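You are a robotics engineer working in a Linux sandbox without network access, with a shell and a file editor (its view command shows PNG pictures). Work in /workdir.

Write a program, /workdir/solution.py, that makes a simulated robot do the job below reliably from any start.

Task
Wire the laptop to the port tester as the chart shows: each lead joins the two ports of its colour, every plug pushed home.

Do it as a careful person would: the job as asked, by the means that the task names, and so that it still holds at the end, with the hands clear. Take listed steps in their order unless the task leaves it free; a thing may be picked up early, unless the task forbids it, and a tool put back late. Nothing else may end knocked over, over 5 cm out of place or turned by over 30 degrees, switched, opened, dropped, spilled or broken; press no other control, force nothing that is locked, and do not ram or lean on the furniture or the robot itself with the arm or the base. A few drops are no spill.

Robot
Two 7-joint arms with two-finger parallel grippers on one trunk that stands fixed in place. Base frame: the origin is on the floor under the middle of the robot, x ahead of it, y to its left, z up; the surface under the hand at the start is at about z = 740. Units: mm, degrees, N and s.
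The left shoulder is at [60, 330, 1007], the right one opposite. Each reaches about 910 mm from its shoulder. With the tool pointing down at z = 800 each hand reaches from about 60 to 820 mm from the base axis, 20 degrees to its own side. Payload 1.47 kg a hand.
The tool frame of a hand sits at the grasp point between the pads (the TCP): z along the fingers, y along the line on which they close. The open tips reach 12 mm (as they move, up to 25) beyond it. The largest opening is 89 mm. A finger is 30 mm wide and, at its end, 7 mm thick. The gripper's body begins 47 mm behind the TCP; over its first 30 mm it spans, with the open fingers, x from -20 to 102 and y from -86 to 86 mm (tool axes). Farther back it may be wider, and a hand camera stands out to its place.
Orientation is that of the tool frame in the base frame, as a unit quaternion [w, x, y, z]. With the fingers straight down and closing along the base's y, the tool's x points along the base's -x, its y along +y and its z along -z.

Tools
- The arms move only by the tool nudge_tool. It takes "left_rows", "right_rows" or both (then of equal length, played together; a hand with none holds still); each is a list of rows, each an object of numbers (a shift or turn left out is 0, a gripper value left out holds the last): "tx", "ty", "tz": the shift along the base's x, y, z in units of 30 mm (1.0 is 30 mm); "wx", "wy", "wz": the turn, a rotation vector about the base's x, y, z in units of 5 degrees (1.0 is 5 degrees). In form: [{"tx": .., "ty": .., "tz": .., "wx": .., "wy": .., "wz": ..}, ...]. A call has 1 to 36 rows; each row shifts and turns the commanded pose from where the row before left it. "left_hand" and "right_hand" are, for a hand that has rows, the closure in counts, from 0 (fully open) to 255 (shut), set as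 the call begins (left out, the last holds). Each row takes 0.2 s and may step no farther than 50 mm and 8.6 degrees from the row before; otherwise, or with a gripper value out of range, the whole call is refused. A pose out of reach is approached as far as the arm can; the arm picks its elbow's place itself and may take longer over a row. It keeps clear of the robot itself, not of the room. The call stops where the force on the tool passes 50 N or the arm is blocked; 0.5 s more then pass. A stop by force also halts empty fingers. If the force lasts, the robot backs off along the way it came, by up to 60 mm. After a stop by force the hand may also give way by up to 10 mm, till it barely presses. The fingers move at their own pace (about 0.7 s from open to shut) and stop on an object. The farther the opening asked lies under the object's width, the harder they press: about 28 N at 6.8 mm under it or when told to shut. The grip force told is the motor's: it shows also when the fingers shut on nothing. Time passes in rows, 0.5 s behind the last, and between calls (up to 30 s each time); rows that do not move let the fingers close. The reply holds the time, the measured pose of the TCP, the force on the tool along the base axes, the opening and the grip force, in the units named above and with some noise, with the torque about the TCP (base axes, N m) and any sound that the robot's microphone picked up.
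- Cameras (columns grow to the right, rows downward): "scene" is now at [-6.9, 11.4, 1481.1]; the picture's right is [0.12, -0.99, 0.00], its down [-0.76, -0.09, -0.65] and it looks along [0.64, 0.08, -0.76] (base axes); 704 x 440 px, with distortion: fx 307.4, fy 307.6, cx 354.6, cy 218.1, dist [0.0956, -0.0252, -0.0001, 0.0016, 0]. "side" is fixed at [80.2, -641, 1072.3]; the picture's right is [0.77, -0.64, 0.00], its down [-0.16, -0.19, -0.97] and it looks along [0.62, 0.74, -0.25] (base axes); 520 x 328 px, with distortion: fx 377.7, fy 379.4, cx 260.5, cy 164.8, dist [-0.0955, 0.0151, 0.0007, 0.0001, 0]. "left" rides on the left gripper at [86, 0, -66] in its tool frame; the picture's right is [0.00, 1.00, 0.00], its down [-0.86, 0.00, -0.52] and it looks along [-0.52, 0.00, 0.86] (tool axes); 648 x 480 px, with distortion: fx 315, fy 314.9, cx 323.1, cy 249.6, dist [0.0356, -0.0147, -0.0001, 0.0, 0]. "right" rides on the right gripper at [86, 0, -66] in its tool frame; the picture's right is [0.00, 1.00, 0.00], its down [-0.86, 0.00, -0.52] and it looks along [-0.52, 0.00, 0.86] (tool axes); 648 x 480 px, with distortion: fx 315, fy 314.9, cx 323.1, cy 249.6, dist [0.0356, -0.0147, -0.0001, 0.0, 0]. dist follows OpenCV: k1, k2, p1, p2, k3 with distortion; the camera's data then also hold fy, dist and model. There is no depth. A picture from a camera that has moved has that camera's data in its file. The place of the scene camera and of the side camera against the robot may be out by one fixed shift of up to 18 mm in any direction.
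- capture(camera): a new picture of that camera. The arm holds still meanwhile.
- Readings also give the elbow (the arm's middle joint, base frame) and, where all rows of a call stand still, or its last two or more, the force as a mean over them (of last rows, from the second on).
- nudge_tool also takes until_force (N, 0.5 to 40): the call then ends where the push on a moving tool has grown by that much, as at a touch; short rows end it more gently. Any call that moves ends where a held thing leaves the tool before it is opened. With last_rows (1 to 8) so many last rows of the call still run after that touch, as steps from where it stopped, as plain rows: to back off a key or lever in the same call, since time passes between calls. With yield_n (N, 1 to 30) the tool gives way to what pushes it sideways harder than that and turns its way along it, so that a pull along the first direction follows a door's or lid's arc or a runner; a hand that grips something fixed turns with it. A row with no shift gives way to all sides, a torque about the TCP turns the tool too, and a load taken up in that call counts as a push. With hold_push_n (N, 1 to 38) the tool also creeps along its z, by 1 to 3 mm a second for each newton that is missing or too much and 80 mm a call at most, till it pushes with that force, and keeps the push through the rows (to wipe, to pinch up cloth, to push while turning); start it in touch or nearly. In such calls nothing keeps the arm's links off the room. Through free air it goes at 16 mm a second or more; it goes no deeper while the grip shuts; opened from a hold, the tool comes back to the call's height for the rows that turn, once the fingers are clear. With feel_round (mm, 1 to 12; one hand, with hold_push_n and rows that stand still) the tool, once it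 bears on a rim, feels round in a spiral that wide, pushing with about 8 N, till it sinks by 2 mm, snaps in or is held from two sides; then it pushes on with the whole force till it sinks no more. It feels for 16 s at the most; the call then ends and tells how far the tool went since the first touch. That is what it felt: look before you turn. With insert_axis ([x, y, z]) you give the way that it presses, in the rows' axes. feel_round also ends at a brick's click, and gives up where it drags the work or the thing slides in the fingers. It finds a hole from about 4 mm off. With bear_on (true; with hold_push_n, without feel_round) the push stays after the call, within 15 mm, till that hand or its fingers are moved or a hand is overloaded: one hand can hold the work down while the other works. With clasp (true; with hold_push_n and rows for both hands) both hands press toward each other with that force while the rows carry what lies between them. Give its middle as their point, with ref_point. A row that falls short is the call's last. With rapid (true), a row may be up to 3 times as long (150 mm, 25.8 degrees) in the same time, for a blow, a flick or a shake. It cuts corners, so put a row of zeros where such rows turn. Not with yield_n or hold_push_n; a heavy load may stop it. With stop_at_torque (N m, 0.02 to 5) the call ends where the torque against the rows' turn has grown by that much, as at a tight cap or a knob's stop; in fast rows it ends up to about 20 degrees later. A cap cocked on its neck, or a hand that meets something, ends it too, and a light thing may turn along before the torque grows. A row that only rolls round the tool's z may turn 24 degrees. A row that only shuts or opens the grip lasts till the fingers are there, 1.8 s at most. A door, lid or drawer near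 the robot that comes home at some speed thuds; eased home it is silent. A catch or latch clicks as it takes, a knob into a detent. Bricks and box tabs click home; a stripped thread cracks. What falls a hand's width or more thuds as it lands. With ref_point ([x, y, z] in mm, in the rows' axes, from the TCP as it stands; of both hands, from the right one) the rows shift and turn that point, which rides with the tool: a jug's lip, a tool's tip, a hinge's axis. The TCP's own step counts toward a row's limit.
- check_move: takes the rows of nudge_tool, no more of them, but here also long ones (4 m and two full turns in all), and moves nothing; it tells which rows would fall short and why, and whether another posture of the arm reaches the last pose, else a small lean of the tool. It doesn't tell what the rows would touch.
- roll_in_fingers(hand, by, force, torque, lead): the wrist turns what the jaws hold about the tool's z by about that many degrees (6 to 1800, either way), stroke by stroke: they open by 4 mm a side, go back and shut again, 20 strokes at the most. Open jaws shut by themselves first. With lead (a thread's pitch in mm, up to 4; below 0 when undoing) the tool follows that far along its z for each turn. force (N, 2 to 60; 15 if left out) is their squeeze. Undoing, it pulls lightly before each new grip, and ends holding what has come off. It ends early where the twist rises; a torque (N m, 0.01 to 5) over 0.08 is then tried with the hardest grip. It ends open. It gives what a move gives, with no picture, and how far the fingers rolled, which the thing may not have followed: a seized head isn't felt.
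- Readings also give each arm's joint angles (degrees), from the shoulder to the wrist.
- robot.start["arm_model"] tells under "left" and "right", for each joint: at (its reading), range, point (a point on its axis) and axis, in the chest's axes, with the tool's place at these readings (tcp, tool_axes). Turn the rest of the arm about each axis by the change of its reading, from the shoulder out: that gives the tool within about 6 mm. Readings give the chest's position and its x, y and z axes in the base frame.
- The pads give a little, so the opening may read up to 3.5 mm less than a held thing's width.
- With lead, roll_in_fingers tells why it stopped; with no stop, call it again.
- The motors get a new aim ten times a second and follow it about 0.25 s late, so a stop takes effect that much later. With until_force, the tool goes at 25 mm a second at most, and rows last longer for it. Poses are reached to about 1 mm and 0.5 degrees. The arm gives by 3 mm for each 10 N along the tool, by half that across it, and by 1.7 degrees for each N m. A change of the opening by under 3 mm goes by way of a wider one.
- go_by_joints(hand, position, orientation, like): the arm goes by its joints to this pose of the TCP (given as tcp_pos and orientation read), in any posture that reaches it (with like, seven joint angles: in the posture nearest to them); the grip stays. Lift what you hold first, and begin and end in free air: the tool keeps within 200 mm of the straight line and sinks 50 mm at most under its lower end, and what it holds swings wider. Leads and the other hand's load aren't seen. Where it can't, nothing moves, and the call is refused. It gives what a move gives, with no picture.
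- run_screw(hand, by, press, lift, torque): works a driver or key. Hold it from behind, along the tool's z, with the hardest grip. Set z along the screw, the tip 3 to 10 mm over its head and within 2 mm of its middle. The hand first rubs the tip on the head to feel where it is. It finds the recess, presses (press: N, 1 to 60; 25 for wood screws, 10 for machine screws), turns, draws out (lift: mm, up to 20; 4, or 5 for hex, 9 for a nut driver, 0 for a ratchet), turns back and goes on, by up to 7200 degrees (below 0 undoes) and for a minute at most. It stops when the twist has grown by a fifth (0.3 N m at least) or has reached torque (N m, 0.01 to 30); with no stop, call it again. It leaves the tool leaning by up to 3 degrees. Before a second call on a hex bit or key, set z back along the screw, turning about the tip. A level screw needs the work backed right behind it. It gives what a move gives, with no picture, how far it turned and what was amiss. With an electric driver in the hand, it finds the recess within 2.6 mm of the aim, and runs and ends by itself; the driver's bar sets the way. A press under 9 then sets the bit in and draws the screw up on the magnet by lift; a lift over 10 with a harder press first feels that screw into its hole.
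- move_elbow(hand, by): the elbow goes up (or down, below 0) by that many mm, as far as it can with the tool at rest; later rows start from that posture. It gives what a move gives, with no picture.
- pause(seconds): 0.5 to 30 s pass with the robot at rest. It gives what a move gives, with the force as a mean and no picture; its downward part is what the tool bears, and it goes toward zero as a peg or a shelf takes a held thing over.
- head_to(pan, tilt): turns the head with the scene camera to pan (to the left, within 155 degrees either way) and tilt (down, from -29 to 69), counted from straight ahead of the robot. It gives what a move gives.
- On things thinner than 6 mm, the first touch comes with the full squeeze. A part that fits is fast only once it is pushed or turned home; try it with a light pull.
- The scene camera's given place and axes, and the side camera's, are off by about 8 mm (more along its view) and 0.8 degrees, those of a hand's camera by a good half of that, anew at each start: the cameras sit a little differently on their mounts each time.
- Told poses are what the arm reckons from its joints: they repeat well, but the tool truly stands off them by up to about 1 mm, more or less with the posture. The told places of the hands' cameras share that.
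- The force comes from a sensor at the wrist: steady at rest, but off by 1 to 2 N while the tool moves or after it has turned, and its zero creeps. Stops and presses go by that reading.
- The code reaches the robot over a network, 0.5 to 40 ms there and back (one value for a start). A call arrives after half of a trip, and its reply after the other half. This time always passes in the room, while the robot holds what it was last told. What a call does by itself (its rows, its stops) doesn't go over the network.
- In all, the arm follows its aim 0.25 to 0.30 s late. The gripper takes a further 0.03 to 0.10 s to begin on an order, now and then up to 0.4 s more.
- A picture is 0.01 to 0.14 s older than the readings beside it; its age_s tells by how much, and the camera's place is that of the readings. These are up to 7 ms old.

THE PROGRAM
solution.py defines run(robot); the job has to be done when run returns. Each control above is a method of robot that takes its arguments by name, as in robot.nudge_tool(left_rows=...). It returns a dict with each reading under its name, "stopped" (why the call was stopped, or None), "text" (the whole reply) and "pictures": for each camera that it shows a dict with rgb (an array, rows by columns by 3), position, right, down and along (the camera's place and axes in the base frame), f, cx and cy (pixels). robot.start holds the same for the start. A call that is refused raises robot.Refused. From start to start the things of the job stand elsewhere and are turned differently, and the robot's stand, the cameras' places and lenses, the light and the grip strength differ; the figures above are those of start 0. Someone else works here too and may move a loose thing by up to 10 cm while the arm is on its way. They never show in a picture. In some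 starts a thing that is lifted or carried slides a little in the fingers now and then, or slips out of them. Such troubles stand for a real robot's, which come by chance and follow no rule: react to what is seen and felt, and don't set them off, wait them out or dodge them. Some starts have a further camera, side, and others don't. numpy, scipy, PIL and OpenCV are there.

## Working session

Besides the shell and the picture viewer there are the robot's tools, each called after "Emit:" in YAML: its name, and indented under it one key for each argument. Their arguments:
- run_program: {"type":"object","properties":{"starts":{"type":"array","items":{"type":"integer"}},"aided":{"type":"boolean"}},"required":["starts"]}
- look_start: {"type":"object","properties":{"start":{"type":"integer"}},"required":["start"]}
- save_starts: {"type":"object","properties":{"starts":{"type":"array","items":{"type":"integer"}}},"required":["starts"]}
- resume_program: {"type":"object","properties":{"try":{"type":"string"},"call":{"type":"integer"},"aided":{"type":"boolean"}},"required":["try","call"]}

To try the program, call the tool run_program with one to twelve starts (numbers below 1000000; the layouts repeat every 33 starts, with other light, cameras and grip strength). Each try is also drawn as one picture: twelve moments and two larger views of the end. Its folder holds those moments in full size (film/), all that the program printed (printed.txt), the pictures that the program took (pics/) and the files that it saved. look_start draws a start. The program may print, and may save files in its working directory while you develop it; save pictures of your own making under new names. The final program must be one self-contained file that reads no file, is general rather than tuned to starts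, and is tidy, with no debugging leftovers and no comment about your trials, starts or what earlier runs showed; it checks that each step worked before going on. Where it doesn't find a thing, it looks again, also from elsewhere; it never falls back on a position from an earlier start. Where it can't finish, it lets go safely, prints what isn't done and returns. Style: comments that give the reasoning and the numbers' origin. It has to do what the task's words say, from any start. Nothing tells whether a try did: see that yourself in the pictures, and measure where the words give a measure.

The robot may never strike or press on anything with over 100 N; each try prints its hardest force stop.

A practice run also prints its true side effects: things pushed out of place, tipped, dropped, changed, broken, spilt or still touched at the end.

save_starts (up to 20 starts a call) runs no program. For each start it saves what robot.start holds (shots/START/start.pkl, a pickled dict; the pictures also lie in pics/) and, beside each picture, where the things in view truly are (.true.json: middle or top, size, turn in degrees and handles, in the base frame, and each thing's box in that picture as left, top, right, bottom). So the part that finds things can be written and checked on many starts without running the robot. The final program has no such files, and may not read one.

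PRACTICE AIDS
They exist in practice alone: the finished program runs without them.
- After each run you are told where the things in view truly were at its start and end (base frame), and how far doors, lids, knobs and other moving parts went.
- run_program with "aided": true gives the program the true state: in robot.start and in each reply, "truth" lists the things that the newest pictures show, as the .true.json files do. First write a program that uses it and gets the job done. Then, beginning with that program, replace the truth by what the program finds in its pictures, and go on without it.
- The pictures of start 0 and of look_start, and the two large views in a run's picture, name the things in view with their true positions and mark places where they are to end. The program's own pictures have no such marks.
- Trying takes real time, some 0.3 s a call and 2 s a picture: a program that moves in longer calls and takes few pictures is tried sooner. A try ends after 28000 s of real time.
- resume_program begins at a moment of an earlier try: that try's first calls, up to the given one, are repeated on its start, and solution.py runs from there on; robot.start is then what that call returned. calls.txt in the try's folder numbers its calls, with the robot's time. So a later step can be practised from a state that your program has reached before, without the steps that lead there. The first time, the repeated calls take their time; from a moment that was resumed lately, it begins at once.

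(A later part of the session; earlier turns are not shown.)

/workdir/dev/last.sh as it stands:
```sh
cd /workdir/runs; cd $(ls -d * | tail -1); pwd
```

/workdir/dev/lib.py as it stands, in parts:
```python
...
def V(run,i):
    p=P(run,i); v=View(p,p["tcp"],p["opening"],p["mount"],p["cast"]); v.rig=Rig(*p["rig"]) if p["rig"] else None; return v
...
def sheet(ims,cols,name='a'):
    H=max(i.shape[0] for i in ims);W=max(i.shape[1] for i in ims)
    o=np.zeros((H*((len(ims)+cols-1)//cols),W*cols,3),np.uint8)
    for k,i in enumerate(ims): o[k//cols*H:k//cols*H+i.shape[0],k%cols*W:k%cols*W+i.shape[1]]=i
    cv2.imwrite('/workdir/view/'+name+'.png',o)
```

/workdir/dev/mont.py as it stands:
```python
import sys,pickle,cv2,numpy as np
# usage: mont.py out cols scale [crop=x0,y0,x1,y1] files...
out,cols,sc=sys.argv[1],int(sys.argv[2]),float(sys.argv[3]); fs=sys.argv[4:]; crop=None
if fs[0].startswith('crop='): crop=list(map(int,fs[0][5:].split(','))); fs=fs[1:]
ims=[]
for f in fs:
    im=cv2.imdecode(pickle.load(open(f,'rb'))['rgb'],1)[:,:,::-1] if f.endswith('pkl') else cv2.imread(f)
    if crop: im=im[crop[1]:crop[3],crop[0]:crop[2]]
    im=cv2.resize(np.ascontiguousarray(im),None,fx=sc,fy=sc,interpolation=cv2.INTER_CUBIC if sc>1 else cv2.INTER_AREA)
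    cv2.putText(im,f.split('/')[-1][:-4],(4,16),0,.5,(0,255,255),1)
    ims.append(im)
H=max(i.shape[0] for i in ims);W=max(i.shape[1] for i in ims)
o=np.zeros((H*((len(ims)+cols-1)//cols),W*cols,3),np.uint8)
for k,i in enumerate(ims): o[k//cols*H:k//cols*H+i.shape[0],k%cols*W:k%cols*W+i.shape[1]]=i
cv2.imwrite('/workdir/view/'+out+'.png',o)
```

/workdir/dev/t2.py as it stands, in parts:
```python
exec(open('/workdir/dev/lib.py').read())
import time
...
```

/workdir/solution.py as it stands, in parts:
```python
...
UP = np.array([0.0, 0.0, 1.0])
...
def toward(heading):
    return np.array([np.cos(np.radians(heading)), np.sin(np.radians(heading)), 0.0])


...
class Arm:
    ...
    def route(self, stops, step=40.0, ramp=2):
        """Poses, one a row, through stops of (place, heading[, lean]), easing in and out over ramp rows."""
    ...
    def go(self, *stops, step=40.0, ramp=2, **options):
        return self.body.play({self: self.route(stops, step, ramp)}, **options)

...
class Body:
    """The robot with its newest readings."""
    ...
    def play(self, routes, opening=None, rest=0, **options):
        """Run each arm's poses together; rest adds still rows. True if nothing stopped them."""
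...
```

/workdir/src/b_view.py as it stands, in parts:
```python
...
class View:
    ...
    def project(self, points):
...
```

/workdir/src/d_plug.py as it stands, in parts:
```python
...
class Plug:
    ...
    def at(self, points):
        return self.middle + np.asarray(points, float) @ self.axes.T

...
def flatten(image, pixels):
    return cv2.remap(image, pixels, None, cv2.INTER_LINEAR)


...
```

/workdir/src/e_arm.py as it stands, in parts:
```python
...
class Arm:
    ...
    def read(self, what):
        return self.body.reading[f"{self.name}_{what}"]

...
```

View /workdir/view/b.png

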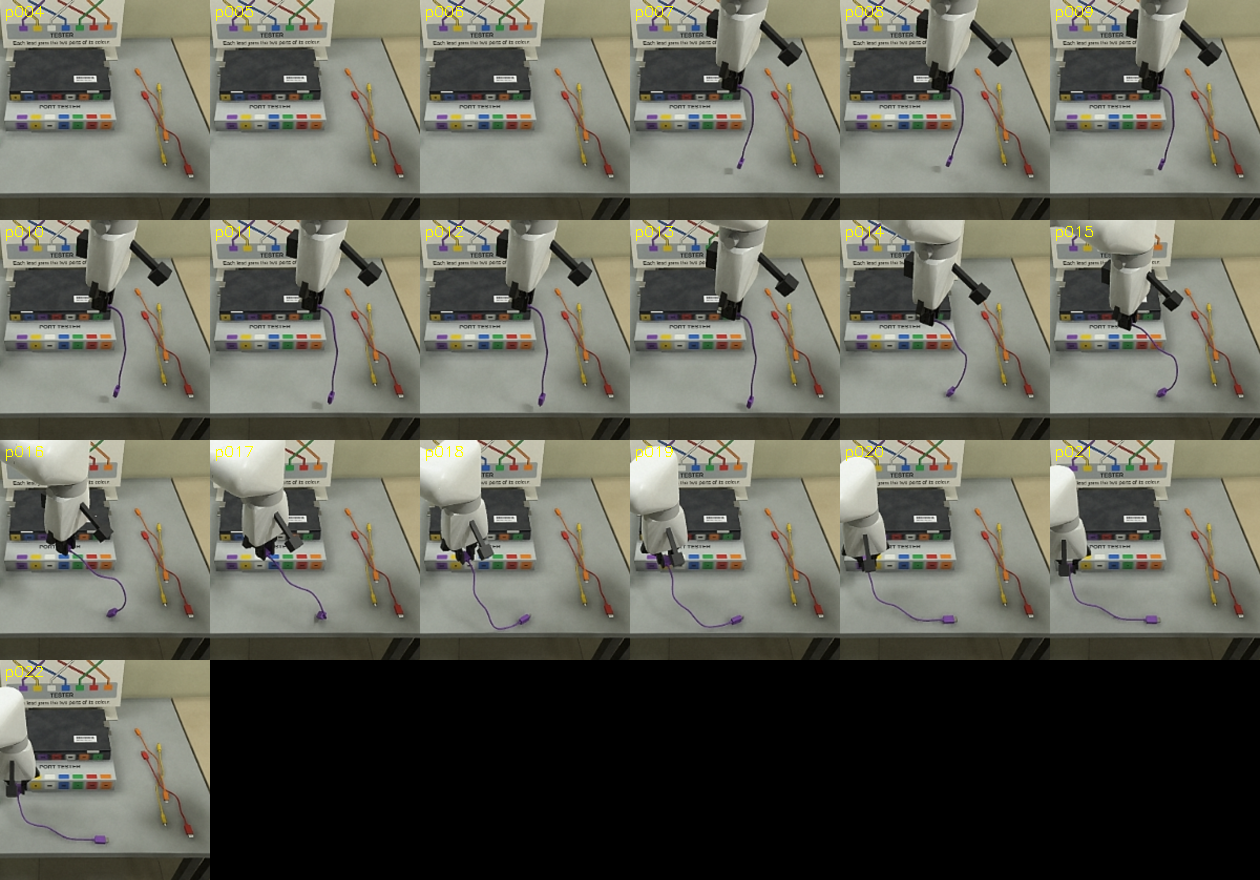

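```bash
cd /workdir && R=runs/008_start6; python dev/mont.py b 3 0.66 $R/p037.pkl $R/p038.pkl $R/p045.pkl $R/p047.pkl $R/p048.pkl $R/p022.pkl $R/p021.pkl $R/p034.pkl $R/p044.pkl; awk '/JOB left green/{n++} n==1' $R/log.txt | head -14 | cut -c1-220; grep -A7 'JOB left white' $R/log.txt | head -8 | cut -c1-200; ls $R/film
```

```text
# JOB left green tester
    >c154 t298 r567 r [ 360. -540. 1020.] h-90 e [-0.2 -0.2  0.2] [-0.   0.2  0.2] F [1.6, -1.0, -1.4] w 0.0 [  -7  -24  -24  129  -10   73 -116] 
    >c155 t300 r570 l [665.4 218.2 835.4] h38 e [0.8 0.2 0.4] [-0.   0.1 -0.1] F [0.4, -0.2, -0.1] w 44.9 [   2   36   11   89   -8   56 -127] 
  pic p047 left
# close [633.05 193.71 745.4   37.81   0.    -0.  ] 0.99 0.0
    >c157 t302 r574 l [629.9 191.3 795.4] h38 e [6.4 5.5 7.3] [-0.2 -1.1  1.1] F [4.9, 7.1, 8.2] w 44.4 [   3   34   11   99   -9   47 -123] 
  pic p048 left
# close [633.14 193.43 745.4   38.54  -0.     0.  ] 0.98 0.05
    >c159 t304 r579 l [630.  190.9 771.7] h39 e [-3.6 -3.9  4.2] [ 0.   1.  -1.1] F [-0.2, 0.4, 0.5] w 17.7 [   4   37   12   99   -9   46 -122] stopped in row 3 (left hand): touch
    >c160 t305 r580 l [626.4 187.  766.9] h37 e [0. 0. 9.] [ 0. -0. -0.] F [-0.7, 0.7, 0.9] w 17.7 [   4   37   12   99   -9   46 -122] stopped in row 3 (left hand): touch
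    >c161 t306 r582 l [626.4 187.  776.7] h37 e [-0.1  0.2  0.1] [-0. -0. -0.] F [-0.2, 0.6, 0.2] w 17.7 [   4   37   12   99   -9   46 -122] 
    >c162 t307 r583 l [626.4 187.  776.7] h37 e [-0.1  0.1  0.1] [-0. -0. -0.] F [0.0, 0.3, 0.0] w 0.0 [   4   37   12   99   -9   46 -122] 
# grasp green touched 10.2 w 0.0 offset [-9.62  0.   30.28]
# SETBACK the fingers don't hold the plug alone
# JOB left white tester
    >c118 t223 r422 r [ 360. -540. 1020.] h-90 e [ 0.3 -0.1 -0.7] [ 0.1 -0.1  0.2] F [2.0, -0.5, -1.3] w 0.0 [  -8  -24  -23  130  -10   73 -116] 
    >c119 t228 r427 l [465.3 427.7 835.4] h157 e [ 0.2 -0.3 -0.3] [-0.  -0.1 -0.1] F [0.5, 0.2, -0.9] w 44.9 [-21   2   8 138   0  39 -37] 
  pic p037 left
# close [502.55 412.51 745.4  156.84  -0.    -0.  ] 1.0 0.0
    >c121 t230 r430 l [506.2 410.9 795.4] h157 e [ 0.6 -0.4 -0.3] [-0.1  0.1  0.2] F [0.5, 0.4, -1.0] w 44.9 [-19  14   8 132  -4  35 -31] 
  pic p038 left
# SETBACK the plug is no longer there
00_0s.png
01_25s.png
02_55s.png
03_83s.png
04_119s.png
05_151s.png
06_204s.png
07_257s.png
08_325s.png
09_405s.png
10_530s.png
11_627s.png
```

View /workdir/view/b.png

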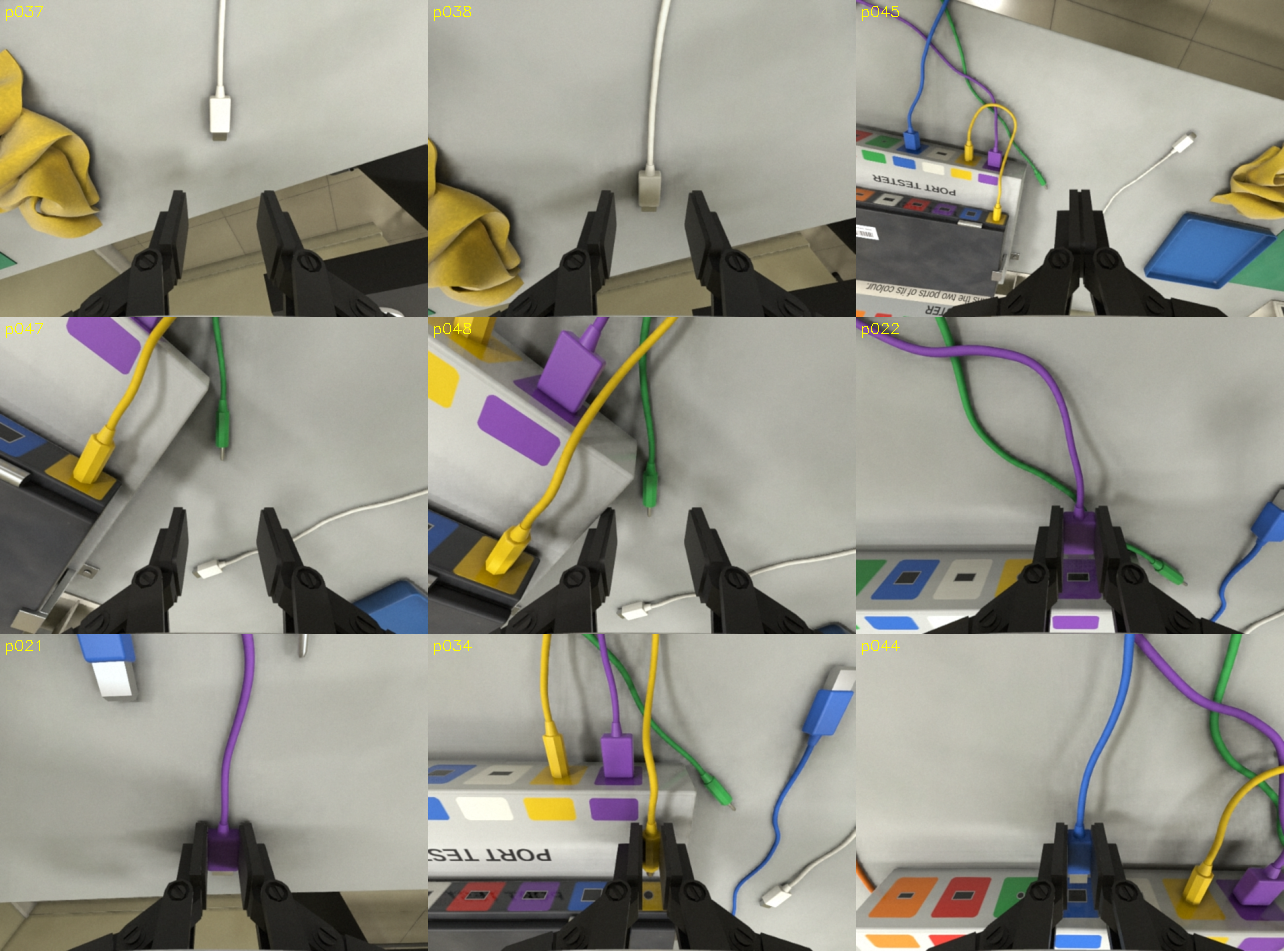

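View /workdir/start0/pics/000_side.png

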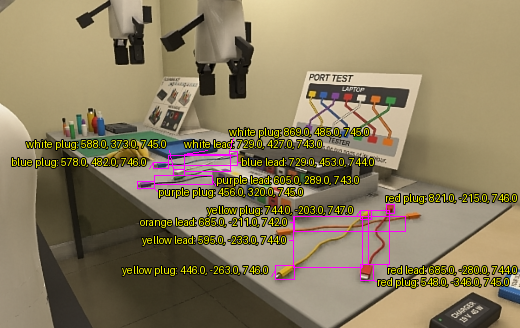

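```bash
cd /workdir && R=runs/008_start6; python dev/mont.py b 2 1 $R/p017.pkl $R/p019.pkl ; awk '/JOB left purple/{n++} n==1' $R/log.txt | head -22 | cut -c1-120 | tail -9
cat > dev/e5.py <<'E'
def run(robot):
    body=Body(robot); L,R=body.arms
    def shot(n):
        for i in range(n):
            p=robot.capture(camera='right')['pictures']['right']; _N[0]+=1
            pickle.dump(dict(p,rgb=cv2.imencode('.png',p['rgb'][::-1,::-1].copy())[1]),open('p%03d.pkl'%_N[0],'wb'))
    R.go((np.array([560,-100,960.]),-270,0),opening=89)
    R.go((np.array([560,-40,940.]),-270,40))
    first,last=L.heading,61
    r=L.route([(np.array([470,215,1097.1]),first)],25,5)
    for i in range(0,len(r),3):
        body.play({L:r[i:i+3]}); shot(1)
    R.go((np.array([500,-400,1000.]),-270,0))
    start=L.aim-50*toward(first); tip=np.array([446,-115,740.15]); stops=[]
    for share in np.linspace(0.125, 1, 8):
        heading = first + share * (last - first)
        stops.append((start + share * (tip + 337 * UP - start) + 50 * toward(heading), heading))
    r=L.route(stops,40,5.4)
    for i in range(0,len(r),4):
        body.play({L:r[i:i+4]}); shot(1)
E
cat src/[a-f]*.py dev/e5.py src/z_debug.py > solution.py
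```

```text
  pic p021 left
    >c53 t87 r123 l [460.8 218.2 796.4] h176 e [-0.   0.1 -0. ] [-0.3  0.   0. ] F [-0.1, 0.2, -0.9] w 20.1 [  5   8  10
# lay 8.7 [ 446.35 -114.9   740.4 ] 61.0 61.0 262.5 43.77
    >c54 t91 r134 l [ 469.5  216.3 1097.4] h176 e [-0.1 -0.2  0.2] [-0.3  0.   0. ] F [-0.2, 0.2, -0.8] w 20.1 [  5 -10 
    >c55 t96 r150 l [ 470.6  -71.2 1077.4] h61 e [-0.3 -0.7  0.3] [ 0.1  0.1 -0.1] F [-0.1, 0.4, 0.1] w 20.1 [ 26  22  2
    >c56 t100 r162 l [555.1 114.1 831.4] h-0 e [ 0.4  0.  -0.2] [0.  0.1 0. ] F [-0.9, -0.1, 0.2] w 20.1 [   0   25   25
    >c57 t101 r167 l [560.1 114.1 787.2] h0 e [-0.4 -0.3  0.4] [0.  0.  0.1] F [-0.7, 0.1, 1.2] w 20.1 [   2   30   23  
  pic p022 left
    >c59 t102 r171 l [580.1 114.1 787.2] h0 e [0.4 0.2 0.7] [ 0.  0. -0.] F [-0.3, -0.2, 0.5] w 20.1 [   2   33   23  10
```

View /workdir/view/b.png

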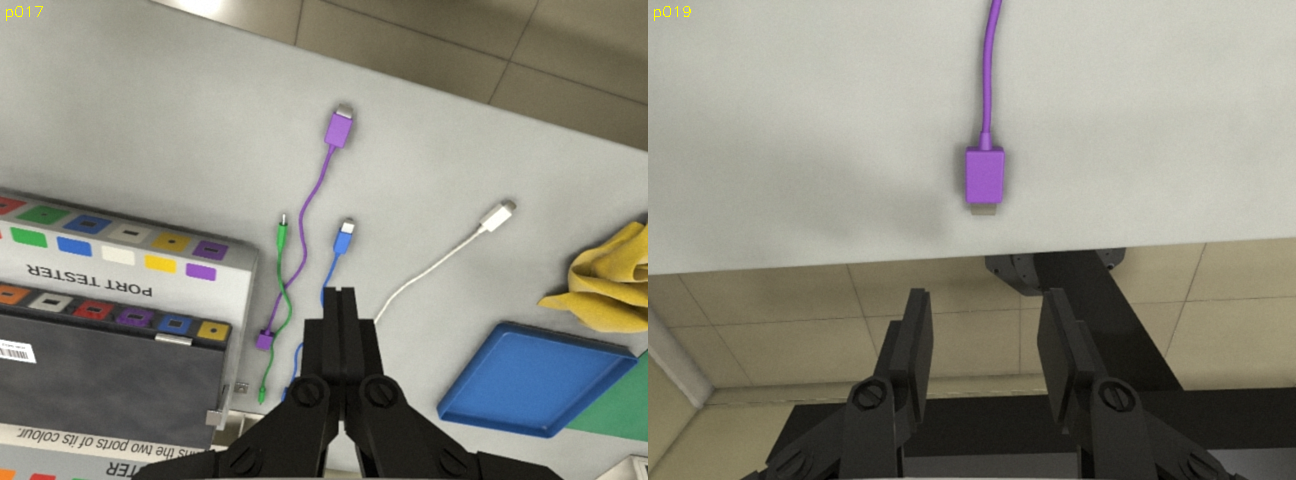

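Emit:
resume_program:
  try: "008_start6"
  call: 53

```text
start 6: the program ran to its end; ended at 112 s after 25 calls; force stops 0; side effects: purple test lead tester is still touched; picture: runs/010_start6/film.png
truly, at the start (base frame, mm): yellow lead middle [675.0, -316.0, 743.0]; yellow plug middle [826.0, -306.0, 746.0], turned -86.0 degrees; yellow plug middle [523.0, -325.0, 746.0], turned -86.0 degrees; blue lead middle [723.0, 256.0, 743.0]; blue plug middle [876.0, 251.0, 746.0], turned -91.0 degrees; blue plug middle [569.0, 257.0, 746.0], turned -91.0 degrees; purple lead middle [607.0, 209.0, 743.0]; purple plug middle [757.0, 195.0, 745.0], turned -94.0 degrees; purple plug middle [455.0, 218.0, 745.0], turned -94.0 degrees; red lead middle [605.0, -390.0, 743.0]; red plug middle [757.0, -383.0, 745.0], turned -88.0 degrees; red plug middle [454.0, -396.0, 745.0], turned -88.0 degrees; white lead middle [640.0, 352.0, 743.0]; white plug middle [779.0, 293.0, 745.0], turned -113.0 degrees; white plug middle [501.0, 413.0, 745.0], turned -113.0 degrees; orange lead middle [627.0, -177.0, 743.0]
truly, at the end (base frame, mm): yellow lead middle [675.0, -316.0, 743.0]; yellow plug middle [826.0, -306.0, 746.0], turned -86.0 degrees; yellow plug middle [523.0, -325.0, 746.0], turned -86.0 degrees; blue lead middle [723.0, 256.0, 743.0]; blue plug middle [876.0, 251.0, 746.0], turned -91.0 degrees; blue plug middle [569.0, 257.0, 746.0], turned -91.0 degrees; purple lead middle [445.0, -125.0, 944.0]; purple plug middle [444.0, -137.0, 793.0], turned 155.0 degrees; purple plug middle [473.0, -67.0, 1056.0], turned 152.0 degrees; red lead middle [605.0, -390.0, 743.0]; red plug middle [757.0, -383.0, 745.0], turned -88.0 degrees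; red plug middle [454.0, -396.0, 745.0], turned -88.0 degrees; white lead middle [640.0, 352.0, 743.0]; white plug middle [779.0, 293.0, 745.0], turned -113.0 degrees; white plug middle [501.0, 413.0, 745.0], turned -113.0 degrees; orange lead middle [627.0, -177.0, 743.0]
```

```bash
cd /workdir && R=$(sh dev/last.sh); python dev/mont.py b 4 0.5 $R/p0*.pkl; tail -3 $R/log.txt | cut -c1-200
```

```text
    >c20 t109 r132 l [ 461.6   53.3 1084.5] h103 e [ 0.1 -0.3  0.8] [-0.4 -0.3  0.1] F [0.0, 0.2, 0.1] w 20.1 [ 17   2  18  96   0  82 -42] 
    >c22 t110 r137 l [ 468.1  -31.7 1079.3] h74 e [-0.1  0.3  0.1] [-0.2  0.  -0.1] F [-0.4, -0.1, 0.2] w 20.1 [ 23  15  23  81  -6  85 -61] 
    >c24 t112 r142 l [ 470.2  -71.3 1077.2] h61 e [-0.6 -0.7 -0.2] [ 0.3  0.  -0.1] F [-0.4, 0.2, 0.3] w 20.1 [ 26  22  25  72  -9  88 -69] 
```

View /workdir/view/b.png

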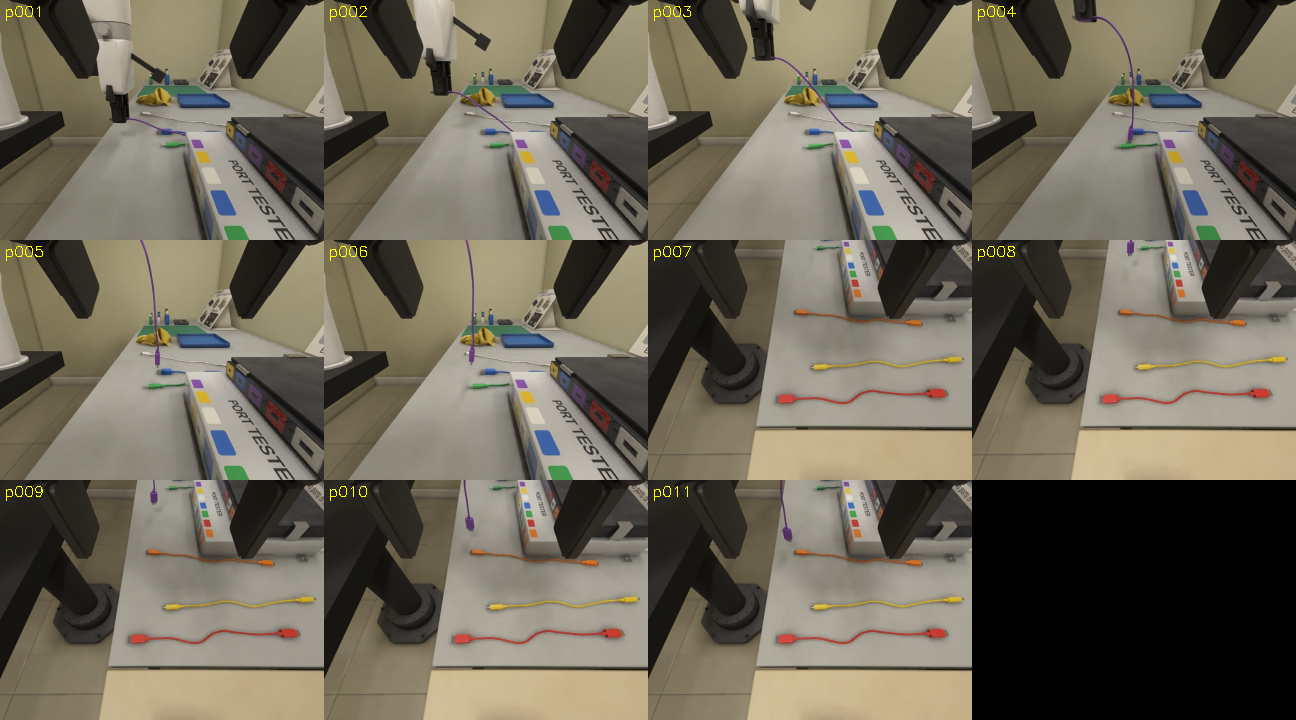

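```bash
cd /workdir && cat > dev/t3.py <<'E'
exec(open('/workdir/dev/lib.py').read())
ims=[]
for run,i,zs,ys in (('008_start6',47,(50.4,92),(100,240)),('008_start6',17,(50.4,92),(100,240)),('008_start6',18,(50.4,92),(-220,-80)),('008_start9',85,(50.4,),(-220,-80)),('008_start9',14,(92,),(-220,-80))):
    v=V(run,i)
    for z in zs:
        x,y=np.meshgrid(np.arange(320,-30,-.5),np.arange(ys[1],ys[0],-.5),indexing='ij')
        im=np.ascontiguousarray(flatten(v.picture['rgb'],v.project(v.rig.at(np.stack([x,y,x*0+z],-1))).astype(np.float32))[:,:,::-1])
        for yy in range(ys[0],ys[1],20): c=int((ys[1]-yy)*2); im[::6,min(c,279)]=(0,0,255); cv2.putText(im,str(yy),(c-14,692),0,.35,(0,0,255))
        for xx in range(0,320,40): r=int((320-xx)*2); im[r,::6]=(0,0,255); cv2.putText(im,str(xx),(0,r),0,.35,(0,0,255))
        cv2.putText(im,'z%d'%z,(200,14),0,.5,(0,255,255)); ims.append(im)
sheet([ims[k] for k in(0,1,3,4,5)],5)
E
python dev/t3.py
```

```text
(no output)
```

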